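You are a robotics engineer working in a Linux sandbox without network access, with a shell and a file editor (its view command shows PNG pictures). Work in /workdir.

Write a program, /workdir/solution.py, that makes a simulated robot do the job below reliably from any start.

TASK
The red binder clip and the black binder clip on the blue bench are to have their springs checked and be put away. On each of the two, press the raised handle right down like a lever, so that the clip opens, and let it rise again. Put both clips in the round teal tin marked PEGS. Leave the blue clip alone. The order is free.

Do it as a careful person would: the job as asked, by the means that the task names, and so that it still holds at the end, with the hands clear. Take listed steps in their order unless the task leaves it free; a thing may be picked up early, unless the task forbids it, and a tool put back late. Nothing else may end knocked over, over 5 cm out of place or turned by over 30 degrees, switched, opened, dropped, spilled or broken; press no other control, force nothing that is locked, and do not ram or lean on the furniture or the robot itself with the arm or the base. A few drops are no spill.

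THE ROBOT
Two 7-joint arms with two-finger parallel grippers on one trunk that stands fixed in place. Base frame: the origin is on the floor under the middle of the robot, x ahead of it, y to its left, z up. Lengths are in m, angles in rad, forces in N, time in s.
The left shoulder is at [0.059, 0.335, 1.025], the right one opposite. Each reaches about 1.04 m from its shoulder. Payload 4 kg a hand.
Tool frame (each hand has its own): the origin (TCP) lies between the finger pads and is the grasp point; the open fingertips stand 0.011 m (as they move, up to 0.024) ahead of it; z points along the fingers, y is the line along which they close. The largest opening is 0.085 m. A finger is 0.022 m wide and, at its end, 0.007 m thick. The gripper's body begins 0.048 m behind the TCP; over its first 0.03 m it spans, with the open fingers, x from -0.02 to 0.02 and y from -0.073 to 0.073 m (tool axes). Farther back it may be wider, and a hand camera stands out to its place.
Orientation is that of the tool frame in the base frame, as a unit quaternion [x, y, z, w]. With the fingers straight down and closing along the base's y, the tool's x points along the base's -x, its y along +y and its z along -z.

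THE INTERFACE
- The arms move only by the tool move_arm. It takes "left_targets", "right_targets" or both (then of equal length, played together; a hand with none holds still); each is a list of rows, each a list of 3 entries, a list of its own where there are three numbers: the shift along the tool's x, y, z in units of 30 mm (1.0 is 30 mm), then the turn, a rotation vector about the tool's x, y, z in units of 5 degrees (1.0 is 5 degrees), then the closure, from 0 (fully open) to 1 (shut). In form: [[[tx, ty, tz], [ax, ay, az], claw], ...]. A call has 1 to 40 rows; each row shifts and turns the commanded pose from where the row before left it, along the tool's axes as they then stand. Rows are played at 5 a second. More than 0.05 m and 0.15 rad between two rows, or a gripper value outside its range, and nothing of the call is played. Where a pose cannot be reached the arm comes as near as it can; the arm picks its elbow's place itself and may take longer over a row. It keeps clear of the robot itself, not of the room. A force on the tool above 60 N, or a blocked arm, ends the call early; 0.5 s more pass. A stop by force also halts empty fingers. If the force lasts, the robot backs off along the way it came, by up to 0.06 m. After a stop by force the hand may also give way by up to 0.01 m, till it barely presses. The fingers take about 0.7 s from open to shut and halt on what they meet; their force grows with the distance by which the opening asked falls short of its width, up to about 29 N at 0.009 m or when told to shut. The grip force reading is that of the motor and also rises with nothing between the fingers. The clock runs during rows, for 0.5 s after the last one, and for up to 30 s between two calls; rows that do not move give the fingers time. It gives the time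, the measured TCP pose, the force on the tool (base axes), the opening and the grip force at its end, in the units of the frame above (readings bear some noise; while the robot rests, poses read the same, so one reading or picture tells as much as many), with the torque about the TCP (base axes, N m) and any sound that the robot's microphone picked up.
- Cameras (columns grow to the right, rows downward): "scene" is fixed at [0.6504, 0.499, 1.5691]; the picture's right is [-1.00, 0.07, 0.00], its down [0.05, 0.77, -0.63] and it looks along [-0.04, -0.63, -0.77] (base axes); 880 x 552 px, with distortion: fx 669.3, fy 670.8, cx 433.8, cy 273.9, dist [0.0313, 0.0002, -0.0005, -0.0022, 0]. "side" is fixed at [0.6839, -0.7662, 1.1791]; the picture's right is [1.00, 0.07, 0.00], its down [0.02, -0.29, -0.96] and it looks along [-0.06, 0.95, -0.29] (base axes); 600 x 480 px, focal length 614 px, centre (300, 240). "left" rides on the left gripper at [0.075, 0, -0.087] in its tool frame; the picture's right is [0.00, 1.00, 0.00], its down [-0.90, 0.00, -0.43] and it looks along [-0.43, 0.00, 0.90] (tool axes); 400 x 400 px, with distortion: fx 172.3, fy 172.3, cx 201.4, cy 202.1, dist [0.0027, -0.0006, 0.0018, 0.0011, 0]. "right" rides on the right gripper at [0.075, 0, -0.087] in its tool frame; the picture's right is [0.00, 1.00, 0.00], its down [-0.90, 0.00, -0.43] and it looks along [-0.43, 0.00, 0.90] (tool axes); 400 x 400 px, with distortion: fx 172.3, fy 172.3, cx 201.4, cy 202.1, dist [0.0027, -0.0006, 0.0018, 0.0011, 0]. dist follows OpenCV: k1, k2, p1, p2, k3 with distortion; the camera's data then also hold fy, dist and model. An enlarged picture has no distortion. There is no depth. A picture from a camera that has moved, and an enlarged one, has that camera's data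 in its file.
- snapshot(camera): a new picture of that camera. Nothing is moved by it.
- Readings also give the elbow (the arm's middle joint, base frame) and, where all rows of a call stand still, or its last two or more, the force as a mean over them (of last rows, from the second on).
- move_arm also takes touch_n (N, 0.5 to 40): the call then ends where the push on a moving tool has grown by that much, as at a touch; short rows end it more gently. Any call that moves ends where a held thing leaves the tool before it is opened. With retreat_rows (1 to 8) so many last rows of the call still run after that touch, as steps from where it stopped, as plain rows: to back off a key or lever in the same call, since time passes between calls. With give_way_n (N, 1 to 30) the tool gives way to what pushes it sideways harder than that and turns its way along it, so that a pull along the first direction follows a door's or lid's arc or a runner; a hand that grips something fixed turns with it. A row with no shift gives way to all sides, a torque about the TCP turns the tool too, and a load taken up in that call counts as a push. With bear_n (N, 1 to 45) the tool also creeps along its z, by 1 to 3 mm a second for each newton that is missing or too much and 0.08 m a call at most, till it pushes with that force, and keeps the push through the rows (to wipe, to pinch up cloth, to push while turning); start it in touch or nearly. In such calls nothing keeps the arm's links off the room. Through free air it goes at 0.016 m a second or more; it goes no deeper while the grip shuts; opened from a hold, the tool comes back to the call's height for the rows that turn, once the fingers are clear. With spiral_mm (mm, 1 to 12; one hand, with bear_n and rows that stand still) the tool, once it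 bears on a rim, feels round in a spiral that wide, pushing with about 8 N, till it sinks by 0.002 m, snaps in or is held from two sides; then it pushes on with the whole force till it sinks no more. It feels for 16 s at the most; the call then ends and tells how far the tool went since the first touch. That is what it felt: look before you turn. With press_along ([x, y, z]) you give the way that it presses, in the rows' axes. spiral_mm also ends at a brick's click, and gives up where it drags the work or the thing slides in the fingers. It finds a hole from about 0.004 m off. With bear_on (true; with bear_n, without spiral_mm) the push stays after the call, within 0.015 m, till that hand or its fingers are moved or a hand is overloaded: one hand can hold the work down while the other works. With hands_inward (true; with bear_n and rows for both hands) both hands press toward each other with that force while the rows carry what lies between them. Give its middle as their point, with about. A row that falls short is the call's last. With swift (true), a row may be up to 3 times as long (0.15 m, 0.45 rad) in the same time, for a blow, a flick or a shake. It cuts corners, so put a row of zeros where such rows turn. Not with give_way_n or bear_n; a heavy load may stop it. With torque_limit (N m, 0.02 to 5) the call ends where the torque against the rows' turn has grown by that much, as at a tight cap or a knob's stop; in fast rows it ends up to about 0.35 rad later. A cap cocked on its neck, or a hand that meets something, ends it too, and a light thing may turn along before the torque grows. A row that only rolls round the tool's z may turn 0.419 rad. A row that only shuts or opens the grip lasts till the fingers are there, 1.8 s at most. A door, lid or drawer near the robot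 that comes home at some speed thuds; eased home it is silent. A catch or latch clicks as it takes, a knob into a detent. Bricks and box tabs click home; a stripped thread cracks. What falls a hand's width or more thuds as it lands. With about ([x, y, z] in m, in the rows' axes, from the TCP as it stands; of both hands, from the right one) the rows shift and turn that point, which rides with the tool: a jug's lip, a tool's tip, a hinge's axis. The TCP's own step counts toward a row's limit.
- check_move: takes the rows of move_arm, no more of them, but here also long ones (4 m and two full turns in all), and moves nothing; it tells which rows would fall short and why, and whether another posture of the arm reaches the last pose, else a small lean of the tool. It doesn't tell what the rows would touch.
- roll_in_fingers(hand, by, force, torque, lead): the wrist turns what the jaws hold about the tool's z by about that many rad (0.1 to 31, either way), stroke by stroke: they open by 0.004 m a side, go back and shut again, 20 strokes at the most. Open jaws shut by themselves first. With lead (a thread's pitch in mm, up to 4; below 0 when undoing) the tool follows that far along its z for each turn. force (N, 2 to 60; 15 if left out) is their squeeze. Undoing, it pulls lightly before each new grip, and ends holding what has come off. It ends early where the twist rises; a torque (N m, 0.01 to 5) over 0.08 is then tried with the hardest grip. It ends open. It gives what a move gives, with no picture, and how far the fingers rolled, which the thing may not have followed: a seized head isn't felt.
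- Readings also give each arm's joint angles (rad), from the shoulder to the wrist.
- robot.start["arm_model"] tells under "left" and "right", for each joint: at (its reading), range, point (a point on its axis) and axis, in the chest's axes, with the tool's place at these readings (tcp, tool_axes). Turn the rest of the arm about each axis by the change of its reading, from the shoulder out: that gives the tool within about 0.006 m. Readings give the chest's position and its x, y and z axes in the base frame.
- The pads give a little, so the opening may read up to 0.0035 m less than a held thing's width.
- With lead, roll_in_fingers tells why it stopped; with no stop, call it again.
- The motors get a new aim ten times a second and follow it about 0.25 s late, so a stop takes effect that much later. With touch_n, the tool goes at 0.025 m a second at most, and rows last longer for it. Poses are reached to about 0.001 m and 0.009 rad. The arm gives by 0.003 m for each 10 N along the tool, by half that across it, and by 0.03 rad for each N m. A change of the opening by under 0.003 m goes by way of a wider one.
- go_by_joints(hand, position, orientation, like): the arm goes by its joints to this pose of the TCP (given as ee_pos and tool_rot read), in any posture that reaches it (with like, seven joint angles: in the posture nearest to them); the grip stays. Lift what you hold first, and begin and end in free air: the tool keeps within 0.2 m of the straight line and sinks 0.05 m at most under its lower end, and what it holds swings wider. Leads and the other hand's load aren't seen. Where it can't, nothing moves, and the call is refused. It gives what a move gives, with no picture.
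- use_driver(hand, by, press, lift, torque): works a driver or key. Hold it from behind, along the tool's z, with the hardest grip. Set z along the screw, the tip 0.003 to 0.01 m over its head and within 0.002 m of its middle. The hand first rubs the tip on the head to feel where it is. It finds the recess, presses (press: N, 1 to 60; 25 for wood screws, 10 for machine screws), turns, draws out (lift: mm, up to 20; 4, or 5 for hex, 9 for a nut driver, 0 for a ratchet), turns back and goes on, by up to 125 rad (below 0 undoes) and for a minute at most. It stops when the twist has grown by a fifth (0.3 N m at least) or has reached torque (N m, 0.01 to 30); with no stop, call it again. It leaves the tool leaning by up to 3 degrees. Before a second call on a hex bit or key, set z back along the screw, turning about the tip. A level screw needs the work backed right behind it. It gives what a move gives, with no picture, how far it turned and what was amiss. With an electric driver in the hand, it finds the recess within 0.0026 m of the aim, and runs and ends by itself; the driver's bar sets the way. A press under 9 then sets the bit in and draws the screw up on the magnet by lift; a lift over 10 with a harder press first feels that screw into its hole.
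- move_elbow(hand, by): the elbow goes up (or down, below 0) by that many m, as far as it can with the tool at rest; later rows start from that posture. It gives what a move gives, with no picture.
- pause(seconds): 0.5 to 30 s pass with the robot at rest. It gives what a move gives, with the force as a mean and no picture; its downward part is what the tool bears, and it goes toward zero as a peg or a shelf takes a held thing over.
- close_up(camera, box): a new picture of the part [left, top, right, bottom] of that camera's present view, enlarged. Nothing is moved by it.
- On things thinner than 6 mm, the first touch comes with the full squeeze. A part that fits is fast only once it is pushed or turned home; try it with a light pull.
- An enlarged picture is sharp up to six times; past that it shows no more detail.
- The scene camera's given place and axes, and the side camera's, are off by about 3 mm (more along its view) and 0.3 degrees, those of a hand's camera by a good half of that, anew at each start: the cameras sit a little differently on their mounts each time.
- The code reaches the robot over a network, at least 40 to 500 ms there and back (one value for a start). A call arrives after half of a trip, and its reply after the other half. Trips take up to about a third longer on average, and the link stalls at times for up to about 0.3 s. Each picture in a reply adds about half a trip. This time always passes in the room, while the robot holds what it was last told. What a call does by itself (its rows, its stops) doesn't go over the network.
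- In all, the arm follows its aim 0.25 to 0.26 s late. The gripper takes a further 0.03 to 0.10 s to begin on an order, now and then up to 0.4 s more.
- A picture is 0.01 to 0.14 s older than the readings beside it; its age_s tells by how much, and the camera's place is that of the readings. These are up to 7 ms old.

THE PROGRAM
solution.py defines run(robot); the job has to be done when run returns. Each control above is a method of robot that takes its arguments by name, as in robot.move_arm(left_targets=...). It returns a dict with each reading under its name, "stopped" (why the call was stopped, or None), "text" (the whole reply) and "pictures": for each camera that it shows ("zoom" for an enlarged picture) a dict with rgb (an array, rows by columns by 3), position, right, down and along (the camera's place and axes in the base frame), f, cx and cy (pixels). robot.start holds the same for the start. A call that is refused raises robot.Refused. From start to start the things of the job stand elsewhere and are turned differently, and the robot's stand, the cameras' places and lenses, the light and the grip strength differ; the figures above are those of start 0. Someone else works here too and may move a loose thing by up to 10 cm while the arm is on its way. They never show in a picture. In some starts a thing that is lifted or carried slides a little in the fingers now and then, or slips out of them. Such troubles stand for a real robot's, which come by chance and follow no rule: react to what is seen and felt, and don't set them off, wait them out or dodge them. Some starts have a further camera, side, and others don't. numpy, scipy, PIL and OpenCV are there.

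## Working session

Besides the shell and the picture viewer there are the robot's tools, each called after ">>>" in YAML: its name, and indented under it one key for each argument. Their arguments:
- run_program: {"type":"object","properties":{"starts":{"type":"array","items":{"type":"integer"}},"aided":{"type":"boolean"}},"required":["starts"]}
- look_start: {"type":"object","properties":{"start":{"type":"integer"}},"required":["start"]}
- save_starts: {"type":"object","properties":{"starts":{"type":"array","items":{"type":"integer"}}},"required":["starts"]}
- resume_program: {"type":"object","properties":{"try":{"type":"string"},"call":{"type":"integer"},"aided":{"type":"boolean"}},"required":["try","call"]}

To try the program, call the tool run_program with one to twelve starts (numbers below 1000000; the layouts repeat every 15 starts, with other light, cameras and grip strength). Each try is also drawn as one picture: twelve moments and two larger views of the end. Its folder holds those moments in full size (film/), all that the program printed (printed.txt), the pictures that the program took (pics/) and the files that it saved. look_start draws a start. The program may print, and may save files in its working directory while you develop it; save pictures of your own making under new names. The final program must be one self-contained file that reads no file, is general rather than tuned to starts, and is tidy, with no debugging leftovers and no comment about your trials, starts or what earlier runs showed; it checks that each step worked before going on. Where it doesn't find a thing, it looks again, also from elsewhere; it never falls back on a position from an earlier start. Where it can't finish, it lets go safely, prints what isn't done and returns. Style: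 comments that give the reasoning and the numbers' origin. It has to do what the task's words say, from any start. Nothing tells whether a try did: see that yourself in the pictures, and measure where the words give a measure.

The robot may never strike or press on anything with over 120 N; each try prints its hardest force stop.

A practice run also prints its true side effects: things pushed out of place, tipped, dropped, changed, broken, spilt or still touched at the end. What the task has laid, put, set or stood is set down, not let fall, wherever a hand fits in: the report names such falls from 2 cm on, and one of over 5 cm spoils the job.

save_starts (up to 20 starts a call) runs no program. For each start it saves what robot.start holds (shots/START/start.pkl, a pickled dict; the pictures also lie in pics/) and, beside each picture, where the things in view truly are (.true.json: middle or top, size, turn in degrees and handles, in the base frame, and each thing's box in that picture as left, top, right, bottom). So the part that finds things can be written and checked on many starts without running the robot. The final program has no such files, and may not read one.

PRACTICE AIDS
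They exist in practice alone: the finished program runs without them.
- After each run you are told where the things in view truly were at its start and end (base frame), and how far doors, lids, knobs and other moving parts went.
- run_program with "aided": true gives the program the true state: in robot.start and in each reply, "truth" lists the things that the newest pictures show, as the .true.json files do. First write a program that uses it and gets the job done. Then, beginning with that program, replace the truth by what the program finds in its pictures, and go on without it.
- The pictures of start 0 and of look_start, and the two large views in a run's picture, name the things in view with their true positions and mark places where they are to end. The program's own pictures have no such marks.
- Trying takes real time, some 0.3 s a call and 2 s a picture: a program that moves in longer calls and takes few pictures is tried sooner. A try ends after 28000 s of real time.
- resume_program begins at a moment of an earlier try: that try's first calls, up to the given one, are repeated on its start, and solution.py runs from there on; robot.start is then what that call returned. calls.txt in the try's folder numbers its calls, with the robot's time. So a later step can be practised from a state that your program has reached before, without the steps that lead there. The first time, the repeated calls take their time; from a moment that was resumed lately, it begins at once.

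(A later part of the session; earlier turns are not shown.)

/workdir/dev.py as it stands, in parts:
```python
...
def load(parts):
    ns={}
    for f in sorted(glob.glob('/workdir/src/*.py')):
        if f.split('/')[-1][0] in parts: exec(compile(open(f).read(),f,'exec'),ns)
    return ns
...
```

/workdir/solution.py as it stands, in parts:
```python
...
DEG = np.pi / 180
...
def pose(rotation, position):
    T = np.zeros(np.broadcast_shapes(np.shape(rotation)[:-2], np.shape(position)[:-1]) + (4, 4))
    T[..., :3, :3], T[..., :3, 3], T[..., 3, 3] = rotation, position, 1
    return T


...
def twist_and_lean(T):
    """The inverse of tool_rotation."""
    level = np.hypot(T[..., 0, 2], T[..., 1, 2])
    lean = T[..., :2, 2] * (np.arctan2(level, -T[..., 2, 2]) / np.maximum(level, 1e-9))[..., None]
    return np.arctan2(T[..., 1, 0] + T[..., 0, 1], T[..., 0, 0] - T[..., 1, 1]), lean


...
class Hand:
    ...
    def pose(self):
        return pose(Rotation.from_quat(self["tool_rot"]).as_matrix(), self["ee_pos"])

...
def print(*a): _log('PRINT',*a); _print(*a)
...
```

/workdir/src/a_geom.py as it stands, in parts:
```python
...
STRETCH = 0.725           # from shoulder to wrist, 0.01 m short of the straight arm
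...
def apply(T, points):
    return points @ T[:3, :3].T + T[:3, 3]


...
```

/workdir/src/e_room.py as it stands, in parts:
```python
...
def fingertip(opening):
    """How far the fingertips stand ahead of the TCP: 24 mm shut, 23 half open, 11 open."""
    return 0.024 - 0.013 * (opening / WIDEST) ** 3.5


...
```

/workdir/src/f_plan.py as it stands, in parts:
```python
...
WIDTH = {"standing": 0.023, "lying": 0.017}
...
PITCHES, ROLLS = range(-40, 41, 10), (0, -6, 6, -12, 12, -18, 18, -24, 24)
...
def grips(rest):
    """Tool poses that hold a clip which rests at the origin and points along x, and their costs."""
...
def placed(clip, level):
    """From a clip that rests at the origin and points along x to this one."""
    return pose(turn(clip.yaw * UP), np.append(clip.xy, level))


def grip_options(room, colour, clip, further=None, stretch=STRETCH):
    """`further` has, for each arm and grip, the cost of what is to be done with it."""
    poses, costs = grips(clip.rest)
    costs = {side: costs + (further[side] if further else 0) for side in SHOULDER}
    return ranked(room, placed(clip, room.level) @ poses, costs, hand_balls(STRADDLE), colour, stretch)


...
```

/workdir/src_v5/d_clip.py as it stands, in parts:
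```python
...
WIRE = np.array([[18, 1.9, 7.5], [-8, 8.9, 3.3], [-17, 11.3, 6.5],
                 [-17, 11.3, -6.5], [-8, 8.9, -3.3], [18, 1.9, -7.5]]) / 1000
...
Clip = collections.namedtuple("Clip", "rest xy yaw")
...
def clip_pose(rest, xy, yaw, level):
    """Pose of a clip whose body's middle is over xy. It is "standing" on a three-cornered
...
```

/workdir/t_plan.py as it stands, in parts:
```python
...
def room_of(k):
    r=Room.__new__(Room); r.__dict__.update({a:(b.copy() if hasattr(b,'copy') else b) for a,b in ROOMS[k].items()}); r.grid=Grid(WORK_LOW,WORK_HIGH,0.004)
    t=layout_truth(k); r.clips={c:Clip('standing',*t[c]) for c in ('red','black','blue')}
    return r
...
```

```bash
cd /workdir; cat > t_starts.py <<'E'
import pickle,json,glob,os,numpy as np,sys
from solution import *
for s in sorted(map(int,os.listdir('shots'))):
    if s<int(sys.argv[1]): continue
    st=pickle.load(open(f'shots/{s}/start.pkl','rb'))
    o=''
    for side in('left','right'):
        T=pose(Rotation.from_quat(st[side+'_tool_rot']).as_matrix(),st[side+'_ee_pos']); tw,le=twist_and_lean(T)
        o+=' %s[%.2f %.2f %.2f] tw%4.0f ln%3.0f,%3.0f q%s'%(side[0],*T[:3,3],tw/DEG,*(le/DEG),' '.join('%.1f'%a for a in st[side+'_joint angles']))
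    print(s,s%15,o)
E
python3 t_starts.py 100; python3 -c "
import pickle;st=pickle.load(open('/workdir/shots/121/start.pkl','rb'));print(st['arm_model']['left'])"
```

```text
106 1  l[0.32 0.56 1.05] tw 180 ln  0,  0 q-0.6 0.1 0.1 1.7 -0.0 1.3 -2.4 r[0.47 -0.27 1.07] tw 180 ln  0,  0 q-0.7 0.6 -1.4 1.5 0.6 1.6 2.4
121 1  l[0.41 0.65 1.04] tw 180 ln  0,  0 q-0.6 0.4 0.2 1.4 -0.1 1.4 -2.3 r[0.51 -0.18 1.03] tw 180 ln  0,  0 q-0.2 0.5 -0.8 1.4 0.4 1.4 2.5
123 3  l[0.29 0.59 1.09] tw 180 ln  0,  0 q-1.0 0.1 -0.1 1.6 0.0 1.4 -2.3 r[0.44 -0.13 1.10] tw 180 ln  0,  0 q0.1 0.3 -0.6 1.3 0.2 1.5 2.5
300 0  l[0.49 0.23 1.03] tw 180 ln  0,  0 q-0.2 0.4 -0.6 1.5 0.2 1.3 2.7 r[0.42 -0.18 1.07] tw 180 ln  0,  0 q-0.3 0.3 -0.8 1.5 0.2 1.4 2.5
301 1  l[0.41 0.20 1.10] tw 180 ln  0,  0 q0.0 0.2 -0.4 1.5 0.1 1.5 2.7 r[0.50 -0.20 1.04] tw 180 ln  0,  0 q-0.2 0.5 -0.8 1.4 0.4 1.4 2.6
302 2  l[0.49 0.23 1.03] tw 180 ln  0,  0 q-0.4 0.5 -1.0 1.5 0.4 1.4 2.5 r[0.42 -0.19 1.08] tw 180 ln  0,  0 q-0.4 0.3 -1.0 1.5 0.3 1.4 2.5
303 3  l[0.46 0.28 1.07] tw 180 ln  0,  0 q-0.2 0.3 -0.4 1.5 0.1 1.4 2.9 r[0.44 -0.13 1.06] tw 180 ln  0,  0 q0.0 0.4 -0.7 1.5 0.2 1.4 2.4
304 4  l[0.51 0.20 1.06] tw 180 ln  0,  0 q-0.3 0.5 -1.0 1.3 0.4 1.5 2.5 r[0.42 -0.18 1.13] tw 180 ln  0,  0 q-0.2 0.3 -0.8 1.4 0.2 1.6 2.6
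305 5  l[0.43 0.18 1.08] tw 180 ln  0,  0 q-0.0 0.2 -0.5 1.5 0.1 1.4 2.6 r[0.43 -0.16 1.06] tw 180 ln  0,  0 q-0.1 0.3 -0.8 1.5 0.2 1.4 2.5
306 6  l[0.31 0.57 1.12] tw 180 ln  0,  0 q-0.7 0.1 0.1 1.6 -0.0 1.5 -2.4 r[0.43 -0.16 1.09] tw 180 ln  0,  0 q-0.2 0.3 -0.9 1.4 0.3 1.5 2.5
307 7  l[0.47 0.27 1.08] tw 180 ln  0,  0 q-0.2 0.3 -0.5 1.5 0.1 1.4 2.9 r[0.45 -0.08 1.06] tw 180 ln  0,  0 q0.3 0.4 -0.4 1.3 0.1 1.4 2.5
308 8  l[0.31 0.57 1.05] tw 180 ln  0,  0 q-0.7 0.1 0.0 1.7 -0.0 1.3 -2.4 r[0.51 -0.18 1.03] tw 180 ln  0,  0 q-0.2 0.5 -0.8 1.4 0.4 1.4 2.5
309 9  l[0.49 0.23 1.05] tw 180 ln  0,  0 q-0.2 0.4 -0.7 1.4 0.3 1.4 2.7 r[0.43 -0.16 1.12] tw 180 ln  0,  0 q-0.1 0.3 -0.8 1.4 0.2 1.6 2.5
310 10  l[0.43 0.17 1.11] tw 180 ln  0,  0 q-0.0 0.2 -0.6 1.4 0.1 1.5 2.6 r[0.44 -0.12 1.09] tw 180 ln  0,  0 q0.1 0.4 -0.5 1.3 0.2 1.5 2.5
311 11  l[0.47 0.27 1.06] tw 180 ln  0,  0 q-0.4 0.4 -0.8 1.5 0.3 1.4 2.7 r[0.53 -0.12 1.03] tw 180 ln  0,  0 q0.1 0.6 -0.7 1.2 0.4 1.4 2.5
312 12  l[0.44 0.12 1.13] tw 180 ln  0,  0 q0.2 0.3 -0.5 1.2 0.1 1.6 2.5 r[0.49 -0.24 1.04] tw 180 ln  0, -0 q-0.5 0.5 -1.1 1.5 0.5 1.4 2.5
313 13  l[0.45 0.08 1.05] tw 180 ln  0,  0 q0.4 0.4 -0.3 1.4 0.1 1.4 2.5 r[0.44 -0.32 1.09] tw 180 ln  0,  0 q-0.9 0.5 -1.5 1.5 0.5 1.6 2.5
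314 14  l[0.49 0.23 1.05] tw 180 ln  0,  0 q-0.5 0.6 -1.2 1.4 0.6 1.5 2.4 r[0.40 -0.23 1.13] tw 180 ln  0,  0 q-0.8 0.4 -1.5 1.5 0.4 1.6 2.4
315 0  l[0.42 0.18 1.12] tw 180 ln  0,  0 q-0.1 0.2 -0.6 1.4 0.1 1.6 2.6 r[0.44 -0.13 1.08] tw 180 ln  0,  0 q0.0 0.4 -0.7 1.4 0.2 1.5 2.5
316 1  l[0.49 0.23 1.07] tw 180 ln  0,  0 q-0.1 0.4 -0.5 1.4 0.2 1.4 2.7 r[0.42 -0.20 1.11] tw 180 ln  0,  0 q-0.5 0.4 -1.3 1.4 0.4 1.6 2.4
317 2  l[0.43 0.16 1.12] tw 180 ln  0,  0 q-0.1 0.3 -0.8 1.4 0.2 1.6 2.5 r[0.48 -0.25 1.07] tw 180 ln  0, -0 q-0.5 0.5 -1.2 1.4 0.5 1.5 2.5
318 3  l[0.41 0.20 1.08] tw 180 ln  0,  0 q0.0 0.2 -0.4 1.6 0.1 1.4 2.7 r[0.50 -0.21 1.03] tw 180 ln  0,  0 q-0.2 0.5 -0.8 1.4 0.4 1.4 2.6
319 4  l[0.45 0.11 1.13] tw 180 ln  0,  0 q0.2 0.3 -0.4 1.2 0.1 1.6 2.5 r[0.40 -0.22 1.10] tw 180 ln  0,  0 q-0.7 0.5 -1.5 1.6 0.5 1.6 2.3
320 5  l[0.43 0.17 1.12] tw 180 ln  0,  0 q-0.0 0.3 -0.6 1.4 0.2 1.5 2.6 r[0.44 -0.14 1.12] tw 180 ln  0,  0 q0.1 0.3 -0.6 1.3 0.2 1.6 2.5
321 6  l[0.43 0.16 1.07] tw 180 ln  0,  0 q-0.2 0.4 -0.9 1.5 0.3 1.4 2.4 r[0.51 -0.19 1.05] tw 180 ln  0,  0 q-0.2 0.5 -0.8 1.4 0.4 1.4 2.5
322 7  l[0.40 0.23 1.12] tw 180 ln  0,  0 q0.1 0.1 -0.2 1.5 0.0 1.5 2.8 r[0.37 -0.07 1.13] tw 180 ln  0,  0 q0.7 0.2 -0.0 1.3 0.0 1.6 2.4
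323 8  l[0.41 0.21 1.12] tw 180 ln  0,  0 q-0.2 0.2 -0.7 1.5 0.1 1.5 2.7 r[0.44 -0.14 1.10] tw 180 ln  0,  0 q0.1 0.3 -0.6 1.3 0.2 1.5 2.5
324 9  l[0.41 0.21 1.12] tw 180 ln  0,  0 q-0.6 0.5 -1.5 1.5 0.4 1.6 2.3 r[0.42 -0.18 1.08] tw 180 ln  0,  0 q-0.2 0.3 -0.8 1.5 0.2 1.4 2.6
325 10  l[0.41 0.21 1.10] tw 180 ln  0,  0 q-0.6 0.3 -1.3 1.5 0.3 1.5 2.5 r[0.51 -0.19 1.05] tw 180 ln  0,  0 q-0.2 0.5 -0.8 1.3 0.4 1.4 2.5
326 11  l[0.42 0.18 1.13] tw 180 ln  0, -0 q-0.1 0.2 -0.6 1.4 0.1 1.6 2.6 r[0.44 -0.13 1.13] tw 180 ln  0,  0 q0.1 0.3 -0.5 1.2 0.2 1.6 2.5
327 12  l[0.43 0.16 1.09] tw 180 ln  0, -0 q-0.2 0.3 -0.9 1.4 0.3 1.5 2.4 r[0.48 -0.26 1.04] tw 180 ln  0,  0 q-0.5 0.4 -1.0 1.5 0.4 1.4 2.6
328 13  l[0.45 0.07 1.05] tw 180 ln  0,  0 q0.4 0.4 -0.3 1.3 0.1 1.4 2.5 r[0.40 -0.23 1.12] tw 180 ln  0,  0 q-0.7 0.3 -1.3 1.5 0.3 1.6 2.5
329 14  l[0.43 0.16 1.11] tw 180 ln  0,  0 q-0.1 0.3 -0.8 1.4 0.2 1.6 2.5 r[0.47 -0.28 1.09] tw 180 ln  0,  0 q-0.7 0.6 -1.5 1.4 0.6 1.6 2.4
330 0  l[0.30 0.58 1.09] tw 180 ln  0,  0 q-0.8 0.1 -0.0 1.6 0.0 1.4 -2.3 r[0.43 -0.17 1.11] tw 180 ln  0,  0 q-0.2 0.3 -0.8 1.4 0.2 1.5 2.5
331 1  l[0.43 0.15 1.12] tw 180 ln  0,  0 q0.1 0.3 -0.5 1.3 0.1 1.6 2.6 r[0.42 -0.19 1.10] tw 180 ln  0,  0 q-0.3 0.3 -0.9 1.5 0.2 1.5 2.6
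332 2  l[0.43 0.15 1.08] tw 180 ln  0,  0 q-0.2 0.4 -1.0 1.4 0.3 1.5 2.4 r[0.50 -0.20 1.06] tw 180 ln  0,  0 q-0.3 0.5 -1.0 1.3 0.4 1.5 2.5
333 3  l[0.42 0.19 1.13] tw 180 ln  0,  0 q0.1 0.2 -0.4 1.4 0.1 1.6 2.7 r[0.43 -0.17 1.06] tw 180 ln  0,  0 q-0.2 0.3 -0.8 1.5 0.2 1.4 2.5
334 4  l[0.51 0.19 1.04] tw 180 ln  0,  0 q-0.2 0.5 -0.8 1.4 0.4 1.4 2.5 r[0.49 -0.24 1.06] tw 180 ln  0, -0 q-0.5 0.5 -1.2 1.4 0.5 1.5 2.5
335 5  l[0.42 0.20 1.10] tw 180 ln  0,  0 q-0.2 0.2 -0.7 1.5 0.1 1.5 2.6 r[0.51 -0.19 1.03] tw 180 ln  0,  0 q-0.2 0.5 -0.8 1.4 0.4 1.4 2.5
336 6  l[0.48 0.26 1.08] tw 180 ln  0,  0 q-0.1 0.3 -0.4 1.4 0.1 1.4 2.9 r[0.48 -0.25 1.06] tw 180 ln  0, -0 q-0.5 0.5 -1.1 1.5 0.4 1.5 2.5
{'at': [-0.61401, 0.40282, 0.18902, 1.37235, -0.07592, 1.37235, -2.33839], 'range': [[-3.05433, 3.05433], [-2.19911, 2.19911], [-3.05433, 3.05433], [0.03491, 2.53073], [-3.05433, 3.05433], [-2.04204, 2.04204], [-3.05433, 3.05433]], 'point': [[0.06, 0.33, -0.1284], [0.0569, 0.3344, 0.0], [0.1206, 0.3871, 0.1935], [0.1925, 0.4301, 0.3866], [0.339, 0.5727, 0.3453], [0.4113, 0.6473, 0.3245], [0.4117, 0.6472, 0.1571]], 'axis': [[0.0, 0.0, -1.0], [-0.5761, 0.8174, 0.0], [0.3204, 0.2258, 0.92], [-0.7071, 0.7033, 0.0736], [0.6812, 0.7054, -0.196], [-0.7195, 0.6945, -0.0008], [0.0014, 0.0003, -1.0]], 'slides': [False, False, False, False, False, False, False], 'tcp': [0.4119, 0.6472, 0.015], 'tool_axes': [[-1.0, 0.0001, -0.0014], [0.0001, 1.0, 0.0003], [0.0014, 0.0003, -1.0]]}
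```

```bash
cd /workdir; cat exp9.py; cat runs/036_start118/res.txt runs/036_start121/res.txt; cat t_plan.py; cat lg.sh; cat st.py
```

```text
# ---- development: series of presses on either face
def release(held,rest):
    s=1 if FLIP else -1
    T = pose(turn([0, 12 * DEG, 0]) @ turn([s*40 * DEG, 0, 0]), [-CORE[0], s*0.003, 0]) @ np.linalg.inv(held)
    return shifted(T, (0.0025 - lowest(T, np.vstack([hand_balls(LET_GO[rest]), clip_balls(held)]))) * UP)
_rng=np.random.default_rng()
_pl=plan_laying
_po=press_options
def press_options(room,colour,clip,stretch=STRETCH):
    return _po(room,colour,clip,stretch) if abs(wrap(clip.yaw-WANT))<0.6 else []
def _res(*a):
    with open('res.txt','a') as f: f.write(' '.join(map(str,a))+'\n')
def _do(s):
    global FLIP,WANT
    for hand in s.hands.values(): hand.unfold()
    s.survey()
    for colour,FLIP,methods in SERIES:
        WANT=_rng.uniform(*YAWS)
        try:
            s.step(colour)
            for n,name in enumerate(methods):
                for k in range(5):
                    try: hand,T=s.approach(colour,_po(s.room,colour,s.room.clips[colour])[0]); break
                    except Replan: pass
                c=s.room.clips[colour]; R=turn(-c.yaw*UP)
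                if c.rest!='lying': _res('stands'); break
                def true():
                    r=s.robot.snapshot(camera='scene')['truth']+s.robot.close_up(camera=hand.side,box=[150,130,250,230])['truth']
                    t=[x for x in r if x['name']==colour+' binder clip handle']
                    return np.round(1000*R@(np.array(t[0]['pivot'])-np.append(c.xy,0.76))).astype(int) if t else None
                off=np.array([(0,2,-2,4,-3,6,1,-4,-5)[n],_rng.uniform(-3,3),0])/1000; T0=T; T=shifted(T,R.T@off); p0=true()
                hand.fingers(0.0); hand.lower(shifted(T, 0.005 * UP), -UP); top=hand.bear(5); o=[]
                x0=1000*R@(hand.pose[:3,3]-T0[:3,3])
                for f in METHODS[name]:
                    z=push(hand,name,f,R); o.append('%d:%.1f,%.0f,F%.0f%s'%(f,1000*(top-z),(1000*R@(hand.pose[:3,3]-T0[:3,3])-x0)[0],(R@hand['wrist_force'])[0],'T' if hand.reading.get('heard') else ''))
                    if top-z>0.015: break
                    if hand.reading.get('heard') and top-z>0.0095: break
                for f in DOWN.get(name,(5,)):
                    z2=push(hand,name,f,R); o.append('up%d:%.1f,%.0f'%(f,1000*(top-z2),(1000*R@(hand.pose[:3,3]-T0[:3,3])-x0)[0]))
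                hand.go([shifted(hand.pose, 0.015 * UP)], 0.003); hand.go([backed(T, HOVER)], 0.015); hand.fingers(STRADDLE)
                _res(colour[0],hand.side[0],'y%.0f'%(c.yaw/DEG),np.round(x0,1),p0,true(),*o,'SHOT' if top-z2>0.005 else '')
        except (Retry,IndexError) as e:
            _res(colour,e); s.recover(colour); s.troubles=0
    s.park(*s.hands.values())
Job.do=_do

def push(hand,name,f,R):
    if name.startswith('give'):
        hand.play([hand.pose]*10,bear_n=f,bear_on=True,give_way_n=1,press_along=(-UP @ hand.pose[:3, :3]).tolist()); return hand.pose[2,3]
    if name.startswith('own'):
        F=(R@hand['wrist_force'])[0]
        return hand.bear(f,R.T@[np.clip(0.0005*F,-0.002,0.002),0,0])
    return hand.bear(f)
METHODS={'direct':(26,29,33,38)}
DOWN={}
YAWS=(-1.6,1.6)
SERIES=[('black',True,['direct']*9),('red',True,['direct']*9)]
@functools.lru_cache
def presses():
    end = apply(clip_pose("lying", (0, 0), 0, 0), np.array([-0.017, -0.0118, 0])) + 0.0019 * UP
    ways = list(itertools.product((0, np.pi), (4, 9, 14)))
    return (np.array([backed(pose(tool_rotation(twist, [tilt * DEG, 0]), end), fingertip(0)) for twist, tilt in ways]),
            np.array([(tilt - 4) / 3 for _, tilt in ways]))
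b r y32 [0.2 0.8 0.2] [-6  2  3] [7 2 3] 26:1.2,1,F-8 29:11.1,3,F-8T up5:0.8,-0 
b r y32 [2.4 1.3 0.2] [-8  2  3] [9 3 3] 26:0.6,2,F-8 29:10.5,2,F-9T up5:0.1,0 
b r y30 [-1.5 -4.3 -0.2] [-6  2  3] [ 9 -8 14] 26:1.1,2,F-8 29:11.8,3,F-7T up5:23.8,-0 SHOT
b r y-19 [ 4.3 -2.5  0.2] [-5  1 14] [ 0  4 14] 26:10.0,1,F-5T up5:-0.5,0 
b r y-21 [-3.1  0.9 -0.2] [-4  2 14] [ 0  4 14] 26:10.2,0,F-8T up5:-0.1,1 
b r y-20 [ 5.6 -2.4  0.3] [-5  1 14] [ 0  4 14] 26:10.0,1,F-7T up5:-0.6,1 
b r y-20 [2.2 0.5 0.2] [-4  1 14] [ 2  5 14] 26:10.3,1,F-6T up5:-0.5,0 
b r y-21 [-3.6  0.8 -0.1] [-5  2 14] [ 0  5 14] 26:10.4,1,F-7T up5:-0.1,2 
b r y-23 [-4.3 -1.9 -0.3] [-4  2 14] [ 1  5 14] 26:10.4,1,F-6T up5:-0.2,2 
r r y32 [ 1.2 -0.3  0. ] [-7  1  3] [8 2 3] 26:0.6,2,F-9 29:0.7,2,F-10 33:10.7,3,F-11T up5:0.2,1 
r r y32 [ 3.3 -1.1  0.2] [-7  2  3] [11  2  3] 26:7.7,1,F-6 29:10.6,3,F-8T up5:0.2,1 
r r y32 [-1.2  0.9 -0.1] [-7  2  3] [8 2 3] 26:1.4,2,F-8 29:10.6,3,F-9T up5:0.3,1 
r l y33 [ 4.  -2.4  0.3] [-6  0  3] [-1  3  3] 26:4.4,-5,F-8 29:10.2,-4,F-7 33:10.7,-4,F-10T up5:-0.5,0 
r l y34 [-2.3  1.8 -0.1] [-6  0  3] [ 2 -4  3] 26:10.6,-2,F-6T up5:-0.8,1 
r l y37 [6.7 0.7 0.6] [-6  0  3] [ 2 -4  3] 26:9.8,-2,F-6 29:10.5,-2,F-8T up5:-0.7,0 
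r l y38 [ 1.4 -0.1  0.3] [-6  1  3] [ 1 -4  3] 26:9.8,-3,F-6 29:10.6,-2,F-9T up5:-0.4,0 
r l y37 [-3.6 -0.3 -0.4] [-7  0  3] [4 0 3] 26:8.4,-2,F-6 29:10.8,-1,F-7T up5:-0.5,-0 
r l y36 [-5.6 -1.4 -1. ] [-7  1  3] [ 3 -3 19] 26:4.0,-5,F-7 29:22.2,-2,F-8T up5:22.1,-2 SHOT
b l y-36 [ 2.1 -2.4  0. ] [-6  1  3] [11  3  3] 26:0.6,1,F-9 29:10.5,3,F-7T up5:0.4,0 
b l y-35 [2.6 0.9 0.4] [-7  0  3] [10  1  3] 26:1.1,1,F-8 29:10.8,3,F-7T up5:0.6,-0 
b l y-35 [-1.2  0.6 -0.2] [-6  1  3] [8 2 3] 26:0.8,2,F-8 29:10.9,3,F-7T up5:0.5,1 
b l y-34 [ 4.  -3.   0.5] [-7  1  3] [8 2 3] 26:8.9,1,F-7 29:10.6,3,F-9T up5:0.4,1 
b l y-33 [-2.1  1.8 -0.2] [-7  1  3] [10  1  3] 26:1.4,2,F-10 29:11.2,3,F-8T up5:0.8,1 
b l y-33 [ 6.9 -1.6  1.1] [-7  1  3] [17  4  3] 26:1.0,2,F-9 29:10.9,3,F-9T up5:0.7,0 
b l y-44 [ 1.9 -0.8  0.4] [-7  1  3] [13  4  3] 26:9.9,2,F-7 29:11.6,3,F-10T up5:2.6,1 
black list index out of range
r r y29 [ 1.4 -0.9  0. ] [-7  0  3] [8 0 3] 26:0.7,2,F-9 29:10.7,3,F-9T up5:0.4,1 
r r y29 [ 2.8 -1.   0. ] [-6  0  3] [11  1  3] 26:0.6,1,F-8 29:10.4,2,F-9T up5:0.1,0 
r l y29 [-1.9 -1.1  0. ] [-7  1  3] [5 2 3] 26:1.7,-1,F-7 29:10.6,-0,F-8T up5:-0.2,1 
r l y29 [ 3.9 -4.   0.6] [-7  1  3] [2 6 3] 26:6.5,-3,F-9 29:9.9,-3,F-8 33:11.2,-3,F-11 38:11.9,-2,F-10T up5:0.2,1 
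r l y32 [-1.9 -0.1 -0.2] [-7  2  3] [4 1 3] 26:10.5,-1,F-5T up5:-0.6,0 
r l y33 [6.4 0.4 1. ] [-10   0   3] [-1 -2  3] 26:10.1,-1,F-7T up5:-0.4,-1 
r l y31 [ 1.  -0.4  0.4] [-11   0   3] [-1 -5  3] 26:9.7,-1,F-6 29:10.6,-1,F-10T up5:-0.6,0 
r l y33 [-5.1  0.6  0. ] [-10  -1   3] [-2 -4  3] 26:10.6,-2,F-5T up5:-0.5,0 
r l y35 [-4.5 -1.9 -0.1] [-10   0   3] [ 2 -1  3] 26:10.4,-1,F-6T up5:-0.4,-0 
from dev import *
import pickle
ns=load('abcdef'); globals().update(ns)
ROOMS=pickle.load(open('rooms.pkl','rb'))
def room_of(k):
    r=Room.__new__(Room); r.__dict__.update({a:(b.copy() if hasattr(b,'copy') else b) for a,b in ROOMS[k].items()}); r.grid=Grid(WORK_LOW,WORK_HIGH,0.004)
    t=layout_truth(k); r.clips={c:Clip('standing',*t[c]) for c in ('red','black','blue')}
    return r
def desc(T):
    tw,le=twist_and_lean(T); return '[%.3f %.3f %.3f tw%.0f ln%.0f]'%(*T[:3,3],tw/DEG,np.linalg.norm(le)/DEG)
def sim(r,rng=None,verbose=True):
    reach={s:tin_poses(r,s) for s in SHOULDER}; taken=[]; out=[]
    for colour in ('black','red'):
        t0=time.time()
        to_tin=costs_to_tin(r,reach,taken); clip=r.clips[colour]; choices={}
        for grip in grip_options(r,colour,clip,stretch=STRETCH+0.005):
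            held=in_hand(grip.pose,clip,r.level); choices.setdefault((grip.side,*np.round(held[:3,0],1)),(grip,held))
        plan=choices and plan_laying(r,colour,clip,list(choices.values())[:8],to_tin)
        if not plan: out.append('%s NO LAY (%d)'%(colour,len(choices))); continue
        lying=plan[1]
        Tl=placed(lying,r.level)@release(in_hand(plan[0].pose,clip,r.level),'standing'); tw,le=twist_and_lean(Tl)
        out.append('lay c%.1f d%.0f tw%.0f ln%.0f,%.0f'%(plan[0].cost,1000*np.linalg.norm(lying.xy-clip.xy),tw/DEG,*(le/DEG)))
        if rng is not None: lying=Clip('lying',lying.xy+rng.normal(0,0.004,2),lying.yaw+rng.normal(0,8*DEG))
        r.clips[colour]=lying
        if not press_options(r,colour,lying): out.append(colour+' NO PRESS')
        o=grip_options(r,colour,lying,to_tin)
        if not o: out.append(colour+' NO GRIP'); continue
        held=in_hand(o[0].pose,lying,r.level); del r.clips[colour]
        P,C=tin_costs(r,o[0].side,reach[o[0].side],held,taken); q=[Option(C[i],o[0].side,P[i]) for i in np.argsort(C)[:1] if np.isfinite(C[i])]
        if not q: out.append(colour+' NO TIN'); continue
        C=q[0].pose@held
        fall=apply(C,CORE)[2]-r.level-TIN_FLOOR-0.0052
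        way=route(r,o[0].side,backed(o[0].pose,0.02),drawn_in(o[0].side,shifted(q[0].pose,HOVER*UP),STRETCH+0.005),np.vstack([hand_balls(0.024),clip_balls(held)]))
        balls=apply(C,BULK)[:,:2]-r.tin; taken=np.column_stack([balls,(0.005,0.010)])
        out.append('%s %s grip c%.1f ln%.0f tin ln%.0f fall %.0f low %.0f tilt %.0f%s %.1fs'%(colour[0],o[0].side[0],o[0].cost,np.linalg.norm(twist_and_lean(o[0].pose)[1])/DEG,np.linalg.norm(twist_and_lean(q[0].pose)[1])/DEG,1000*fall,1000*(lowest(q[0].pose,clip_balls(held))-r.level-TIN_FLOOR),np.arcsin(C[2,0])/DEG,'' if way else ' NO WAY',time.time()-t0))
    return out
if __name__=='__main__':
    for k in range(15): print(k,np.round(ROOMS[k]['tin'],2),' | '.join(sim(room_of(k),np.random.default_rng(k))),flush=True)
#!/bin/bash
# condensed log: steps, fits, presses, troubles
grep -v -E 'find_tin|^     #[0-9]+ [lr] [0-9]+ .*F[0-9]+ ( |\{.touch_n.: 3\} )$|lower' runs/$1/log.txt | sed -E 's/ tin\[[^]]*\]//; s/clip\[0\.[67][05]4, [-0-9.]*, 0\.772\] y-90 t0//; s/^ +/ /; s/ [0-9.]+s$//' | cut -c1-${2:-150}
import sys,re,glob
import numpy as np
from dev import layout_truth
for d in sorted(glob.glob('/workdir/runs/%s_start*'%sys.argv[1])):
    try: L=open(d+'/log.txt').read()
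    except: continue
    L=re.sub(r'(?:   fit_clip .*\n){4}(   clips_in_tin)',r'\1',L)
    fits=re.findall(r'fit_clip \(\) = \((\S+) (\w+)\((\S+),(\S+),\S+ (\S+) (\S+)\)',L)
    sc=[float(f[0]) for f in fits]; t=layout_truth(int(d.split('start')[1]))
    off=max(min(np.hypot(float(f[2])-t[c][0][0],float(f[3])-t[c][0][1]) for c in ('red','black','blue')) for f in fits if f[1]=='standing' and float(f[0])>0.5)
    red=[float(f[4]) for f in fits if float(f[4])>0.075]; dark=[(float(f[4]),float(f[5])) for f in fits if float(f[4])<=0.075]
    tins=re.findall(r'find_tin \(\) = \(\[\s*(\S+)\s+(\S+?)\s*\] (\S+)\)',L)
    short=[round(1000*float(x)) for x in re.findall(r'lower .* = (\S+) ',L)]
    if len(sys.argv)>2: print(d.split('/')[-1],'off %.0f tin %.0f'%(1000*off,1000*max(np.hypot(float(x[0])-t['tin'][0][0],float(x[1])-t['tin'][0][1]) for x in tins)),end='; '); continue
    print(d.split('/')[-1],'off %.0f'%(1000*off),'fit %.2f'%min(sc),'red>=%.2f'%min(red or [9]),'dark<=%.2f'%max(x[0] for x in dark),'blue',sorted(round(x[1],2) for x in dark)[-3:],'tin %.2f'%min(float(x[2]) for x in tins),'in',[x.count('(') for x in re.findall(r'clips_in_tin \(\) = \((.*)\)',L)],'short',[s for s in short if abs(s)>2])
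```

```bash
cd /workdir; for r in 031_start117 031_start147 031_start132 030_start117 029_start117 028_start117; do echo "== $r"; grep -n -m1 -A14 '>> lay (black' runs/$r/log.txt | grep -v find_tin | cut -c1-170; done; grep -h 'ln2[0-9]\|ln-2[0-9]' runs/0*_start{12,27,57,102}/log.txt | grep plan_laying | cut -c1-150
```

```text
== 031_start117
23:>> lay (black dict)
24-   plan_laying () = (opt(7.4 right [0.8911 -0.1759 0.7920 tw104 ln23,6]) lying(0.7200,-0.1350,60)) 1.8s
25-     #61 r 23 [0.8627 -0.1831 0.8542 tw104 ln23,6] w38.0 F1  
26-     #62 zoom 
27-   fit_clip () = (0.6635 standing(0.8975,-0.1506,104) -0.1921 0.0594) 0.6s
28-     #63 r 9 [0.8821 -0.1775 0.8177 tw104 ln23,6] w38.0 F0 {'touch_n': 3} 
29-     #64 r 10 [0.8953 -0.1757 0.7921 tw104 ln23,6] w38.0 F1 {'touch_n': 3} 
30-   lower ([0.8945 -0.1750 0.7920 tw104 ln23,6]) = -0.00011 0.0s
31-     #65 r 3 [0.8952 -0.1760 0.7928 tw104 ln23,6] w19.9 F2  
32-     #66 r 3 [0.8865 -0.1757 0.8097 tw104 ln23,6] w19.9 F1  
33-     #67 r 11 [0.7002 -0.1474 0.8251 tw64 ln30,-29] w19.7 F0  
34-     #68 r 1 [0.7004 -0.1469 0.8246 tw64 ln30,-29] w19.7 F1 {'touch_n': 3} 
35-     #69 r 10 [0.7007 -0.1474 0.7965 tw64 ln31,-29] w19.7 F1 {'touch_n': 3} 
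36-   lower ([0.7005 -0.1470 0.7969 tw65 ln31,-29] [-0. -0. -1.]) = -0.00036 0.0s
37-     #70 r 3 [0.7008 -0.1474 0.7963 tw65 ln31,-29] w33.4 F1  
== 031_start147
21:>> lay (black dict)
22-   plan_laying () = (opt(7.4 right [0.8925 -0.1764 0.7920 tw104 ln23,6]) lying(0.7350,-0.1500,60)) 0.4s
23-     #59 r 20 [0.8666 -0.1827 0.8564 tw104 ln23,6] w37.7 F2  
24-     #60 zoom 
25-   fit_clip () = (0.7393 standing(0.8967,-0.1517,104) -0.1246 0.0604) 0.7s
26-     #61 r 9 [0.8814 -0.1800 0.8163 tw104 ln23,6] w37.7 F1 {'touch_n': 3} 
27-     #62 r 1 [0.8828 -0.1786 0.8173 tw103 ln23,6] w37.7 F1 {'touch_n': 3} 
28-     #63 r 10 [0.8933 -0.1760 0.7915 tw104 ln23,6] w37.7 F0 {'touch_n': 3} 
29-   lower ([0.8936 -0.1761 0.7920 tw104 ln23,6]) = -0.00031 0.0s
30-     #64 r 3 [0.8933 -0.1760 0.7918 tw104 ln23,6] w20.8 F0  
31-     #65 r 3 [0.8858 -0.1778 0.8101 tw104 ln23,6] w20.8 F1  
32-     #66 r 11 [0.7161 -0.1611 0.8240 tw64 ln30,-29] w20.6 F0  
33-     #67 r 1 [0.7159 -0.1604 0.8232 tw65 ln31,-29] w20.6 F1 {'touch_n': 3} 
34-     #68 r 10 [0.7150 -0.1625 0.7948 tw65 ln31,-29] w20.6 F1 {'touch_n': 3} 
35-     #69 r 1 [0.7162 -0.1600 0.7958 tw65 ln31,-29] w20.6 F1 {'touch_n': 3} 
== 031_start132
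21:>> lay (black dict)
22-   plan_laying () = (opt(7.5 right [0.8913 -0.1727 0.7929 tw102 ln26,-4]) lying(0.7200,-0.1500,60)) 0.8s
23-     #61 r 20 [0.8606 -0.1679 0.8529 tw102 ln25,-4] w37.8 F1  
24-     #62 zoom 
25-   fit_clip () = (0.7125 standing(0.8974,-0.1512,104) -0.1233 0.0624) 0.6s
26-     #63 r 9 [0.8808 -0.1691 0.8173 tw102 ln25,-4] w37.8 F1 {'touch_n': 3} 
27-     #64 r 10 [0.8933 -0.1740 0.7933 tw102 ln26,-4] w37.8 F0 {'touch_n': 3} 
28-     #65 r 1 [0.8911 -0.1719 0.7924 tw102 ln25,-5] w37.8 F1 {'touch_n': 3} 
29-   lower ([0.8930 -0.1719 0.7929 tw102 ln26,-4]) = 0.00040 0.0s
30-     #66 r 3 [0.8934 -0.1717 0.7959 tw102 ln26,-4] w16.3 F2  
31-     #67 r 3 [0.8924 -0.1715 0.7927 tw102 ln26,-4] w37.9 F1  
32-     #68 r 5 [0.8625 -0.1662 0.8562 tw102 ln26,-4] w37.9 F0  
33-PRINT The grip on the black clip missed.
35->> lay (black dict)
== 030_start117
== 029_start117
11:>> lay (black dict)
12-   plan_laying () = (opt(7.5 right [0.8887 -0.1715 0.7961 tw103 ln26,-4]) lying(0.7200,-0.1500,60)) 0.8s
13-     #52 r 19 [0.8579 -0.1681 0.8571 tw103 ln25,-4] w37.8 F1  
14-     #53 zoom  clip[0.898, 0.061, 0.772] y-174 t0 tin[0.951, -0.045] clip[0.894, -0.158, 0.772] y103 t0 clip[0.704, -0.051, 0.772] y-90 t0
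15-   fit_clip () = (0.6968 standing(0.8960,-0.1497,104) -0.1506 0.0610) 0.8s
16-     #54 r 9 [0.8786 -0.1663 0.8211 tw102 ln26,-4] w37.8 F1 {'touch_n': 3} 
17-     #55 r 1 [0.8799 -0.1680 0.8216 tw102 ln26,-4] w37.8 F1 {'touch_n': 3} 
18-     #56 r 10 [0.8931 -0.1708 0.7961 tw102 ln26,-4] w37.8 F1 {'touch_n': 3} 
19-   lower ([0.8918 -0.1704 0.7961 tw102 ln26,-4]) = -0.00064 0.0s
20-     #57 r 3 [0.8923 -0.1702 0.7964 tw102 ln26,-4] w16.1 F0  
21-     #58 r 3 [0.8923 -0.1702 0.7965 tw102 ln26,-4] w38.2 F1  
22-     #59 r 5 [0.8618 -0.1644 0.8604 tw102 ln26,-4] w38.2 F1  
23-PRINT The grip on the black clip missed.
25->> lay (black dict)
== 028_start117
   plan_laying () = ((opt(7.4 right [0.8928 -0.1763 0.7911 tw104 ln23,6]) [0.0160 -0.0000 0.0215 tw0 ln0,1]) [0.7128 -0.1651 0.7949 tw34 ln12,-40] lyi
   plan_laying () = ((opt(1.9 left [0.8971 0.0640 0.7908 tw6 ln40,4]) [-0.0123 0.0000 0.0150 tw180 ln40,-0]) [0.6979 0.1136 0.7917 tw19 ln29,57] lying
   plan_laying () = (opt(7.4 right [0.8928 -0.1757 0.7923 tw104 ln23,6]) lying(0.7350,-0.1650,60)) 0.1s
   plan_laying () = (opt(7.4 right [0.8930 -0.1764 0.7926 tw104 ln23,6]) lying(0.7350,-0.1650,60)) 0.1sgrep: runs/028_start117/log.txt: No such file or directory
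grep: runs/0*_start12/log.txt: No such file or directory
```

```bash
cd /workdir; cat > t_ov.py <<'E'
from dev import *
ns=load('abcdef'); globals().update(ns)
for rest in ('standing','lying'):
    P,C=grips(rest); T=clip_pose(rest,(0,0),0,0)
    ends=apply(T,np.array([WIRE[2],WIRE[2]*[1,-1,1]]) if rest=='standing' else WIRE[2:4]*[1,-1,1])
    print(rest,ends)
    print('     ',ROLLS)
    for i,p in enumerate(PITCHES):
        print('%4d'%p,' '.join('%5.1f'%(1000*(fingertip(WIDTH[rest])-apply(np.linalg.inv(G),ends)[:,2]).min()) for G in P[i*len(ROLLS):(i+1)*len(ROLLS)]),'| top',' '.join('%5.1f'%(1000*(fingertip(WIDTH[rest])-apply(np.linalg.inv(G),ends)[:,2]).max()) for G in P[i*len(ROLLS):(i+1)*len(ROLLS)]))
E
python3 t_ov.py; grep -h plan_laying runs/0{16,17,18,19,20,21,22,23,24,25,26,27}_*/log.txt 2>/dev/null | grep -o 'opt([0-9.]* ' | sort | uniq -c
```

```text
standing [[-0.024   0.0113  0.019 ]
 [-0.024  -0.0113  0.019 ]]
      (0, -6, 6, -12, 12, -18, 18, -24, 24)
 -40   2.8   3.0   3.0   3.2   3.2   0.0   0.0  -4.1  -4.1 | top   2.8   4.8   4.8   6.8   6.8   5.4   5.4   2.9   2.9
 -30   5.5   5.4   5.4   5.3   5.3   2.3   2.3  -1.6  -1.6 | top   5.5   7.4   7.4   9.4   9.4   8.4   8.4   6.3   6.3
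 -20   7.6   7.4   7.4   7.1   7.1   4.2   4.2   0.4   0.4 | top   7.6   9.6   9.6  11.5  11.5  10.8  10.8   9.0   9.0
 -10   9.4   9.1   9.1   8.7   8.7   5.9   5.9   2.1   2.1 | top   9.4  11.4  11.4  13.3  13.3  12.8  12.8  11.2  11.2
   0  11.0  10.6  10.6  10.2  10.2   7.4   7.4   3.7   3.7 | top  11.0  13.0  13.0  14.9  14.9  14.4  14.4  12.9  12.9
  10   9.8   9.4   9.4   9.1   9.1   6.2   6.2   2.5   2.5 | top   9.8  11.8  11.8  13.7  13.7  13.1  13.1  11.5  11.5
  20   8.3   8.0   8.0   7.8   7.8   4.9   4.9   1.1   1.1 | top   8.3  10.3  10.3  12.2  12.2  11.5  11.5   9.7   9.7
  30   6.5   6.4   6.4   6.3   6.3   3.3   3.3  -0.6  -0.6 | top   6.5   8.4   8.4  10.4  10.4   9.4   9.4   7.3   7.3
  40   4.1   4.3   4.3   4.5   4.5   1.3   1.3  -2.8  -2.8 | top   4.1   6.1   6.1   8.1   8.1   6.7   6.7   4.2   4.2
lying [[-0.02025756  0.0065      0.02232662]
 [-0.02025756 -0.0065      0.02232662]]
      (0, -6, 6, -12, 12, -18, 18, -24, 24)
 -40   7.2   7.9   7.9   8.6   8.6   9.3   9.3   8.5   8.5 | top   7.2   8.9   8.9  10.6  10.6  12.4  12.4  12.6  12.6
 -30   7.1   7.5   7.5   8.0   8.0   8.5   8.5   8.6   8.6 | top   7.1   8.7   8.7  10.3  10.3  12.0  12.0  13.2  13.2
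 -20   6.9   7.2   7.2   7.5   7.5   8.0   8.0   8.5   8.5 | top   6.9   8.5   8.5  10.1  10.1  11.7  11.7  13.4  13.4
 -10   6.7   7.0   7.0   7.2   7.2   7.6   7.6   8.0   8.0 | top   6.7   8.3   8.3   9.9   9.9  11.5  11.5  13.2  13.2
   0   6.5   6.8   6.8   7.0   7.0   7.3   7.3   7.7   7.7 | top   6.5   8.1   8.1   9.7   9.7  11.3  11.3  13.0  13.0
  10   6.4   6.6   6.6   6.9   6.9   7.2   7.2   7.7   7.7 | top   6.4   8.0   8.0   9.6   9.6  11.2  11.2  12.9  12.9
  20   6.3   6.6   6.6   6.9   6.9   7.3   7.3   7.8   7.8 | top   6.3   7.9   7.9   9.5   9.5  11.1  11.1  12.8  12.8
  30   6.2   6.6   6.6   7.1   7.1   7.6   7.6   7.7   7.7 | top   6.2   7.8   7.8   9.4   9.4  11.1  11.1  12.3  12.3
  40   6.1   6.7   6.7   7.4   7.4   8.1   8.1   7.3   7.3 | top   6.1   7.8   7.8   9.5   9.5  11.2  11.2  11.4  11.4
      4 opt(0.1 
      9 opt(0.2 
      1 opt(0.3 
     12 opt(0.4 
      9 opt(0.5 
      4 opt(0.6 
      2 opt(0.7 
      4 opt(0.8 
      3 opt(0.9 
      2 opt(1.0 
      4 opt(1.1 
      3 opt(1.2 
      2 opt(1.3 
      1 opt(1.6 
      2 opt(1.9 
      2 opt(10.1 
      1 opt(10.2 
      1 opt(10.4 
      1 opt(10.6 
      1 opt(11.2 
      1 opt(13.7 
      1 opt(15.9 
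      1 opt(2.3 
      1 opt(2.4 
      1 opt(2.9 
      1 opt(6.2 
      1 opt(6.7 
      1 opt(7.2 
      2 opt(7.4 
      1 opt(9.0 
      1 opt(9.6 
```

```bash
cd /workdir; cat > t_ov2.py <<'E'
from t_plan import *
P,C=grips('standing'); T=clip_pose('standing',(0,0),0,0); ends=apply(T,np.array([WIRE[2],WIRE[2]*[1,-1,1]]))
names=list(itertools.product((0,180),PITCHES,ROLLS))
for k in range(15):
  for colour in ('black','red'):
    res=collections.Counter()
    for n in range(12):
        rng=np.random.default_rng(n); r=room_of(k); c=r.clips[colour]
        if colour=='red': del r.clips['black']
        c=Clip('standing',c.xy+rng.normal(0,0.0015,2),c.yaw+rng.normal(0,1.5*DEG)); r.clips[colour]=c; r.tin=r.tin+rng.normal(0,0.001,2)
        o=grip_options(r,colour,c,stretch=STRETCH+0.005)
        if not o: res['none']+=1; continue
        G=np.linalg.inv(placed(c,r.level))@o[0].pose; i=np.abs(P-G).sum((1,2)).argmin()
        res['p%d r%d o%.1f'%(*names[i][1:],1000*(fingertip(0.023)-apply(np.linalg.inv(G),ends)[:,2]).min())]+=1
    print(k,colour,dict(res))
E
python3 t_ov2.py
```

```text
0 black {'p0 r0 o11.0': 12}
0 red {'p-20 r-6 o7.4': 4, 'p0 r-6 o10.6': 5, 'p-10 r-6 o9.1': 3}
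1 black {'p0 r0 o11.0': 7, 'p-20 r0 o7.6': 2, 'p-10 r0 o9.4': 2, 'p-10 r-6 o9.1': 1}
1 red {'p0 r0 o11.0': 12}
2 black {'p-30 r0 o5.5': 12}
2 red {'p10 r6 o9.4': 11, 'p20 r6 o8.0': 1}
3 black {'p-10 r0 o9.4': 12}
3 red {'p-20 r0 o7.6': 6, 'p-30 r0 o5.5': 6}
4 black {'p0 r0 o11.0': 12}
4 red {'p0 r0 o11.0': 12}
5 black {'p-10 r0 o9.4': 12}
5 red {'p0 r0 o11.0': 12}
6 black {'p0 r0 o11.0': 12}
6 red {'p30 r-6 o6.4': 6, 'p0 r-12 o10.2': 2, 'p10 r-6 o9.4': 3, 'p20 r-6 o8.0': 1}
7 black {'p0 r0 o11.0': 12}
7 red {'p0 r-18 o7.4': 11, 'p0 r-24 o3.7': 1}
8 black {'p0 r0 o11.0': 12}
8 red {'p0 r0 o11.0': 12}
9 black {'p-20 r0 o7.6': 7, 'p0 r-6 o10.6': 5}
9 red {'p-40 r12 o3.2': 7, 'p-40 r6 o3.0': 5}
10 black {'p0 r0 o11.0': 12}
10 red {'p-10 r0 o9.4': 12}
11 black {'p0 r0 o11.0': 12}
11 red {'p-20 r0 o7.6': 12}
12 black {'p0 r-24 o3.7': 12}
12 red {'p-40 r0 o2.8': 12}
13 black {'p0 r0 o11.0': 12}
13 red {'p0 r0 o11.0': 12}
14 black {'p0 r6 o10.6': 5, 'p-20 r0 o7.6': 6, 'p-10 r0 o9.4': 1}
14 red {'p10 r0 o9.8': 12}
```

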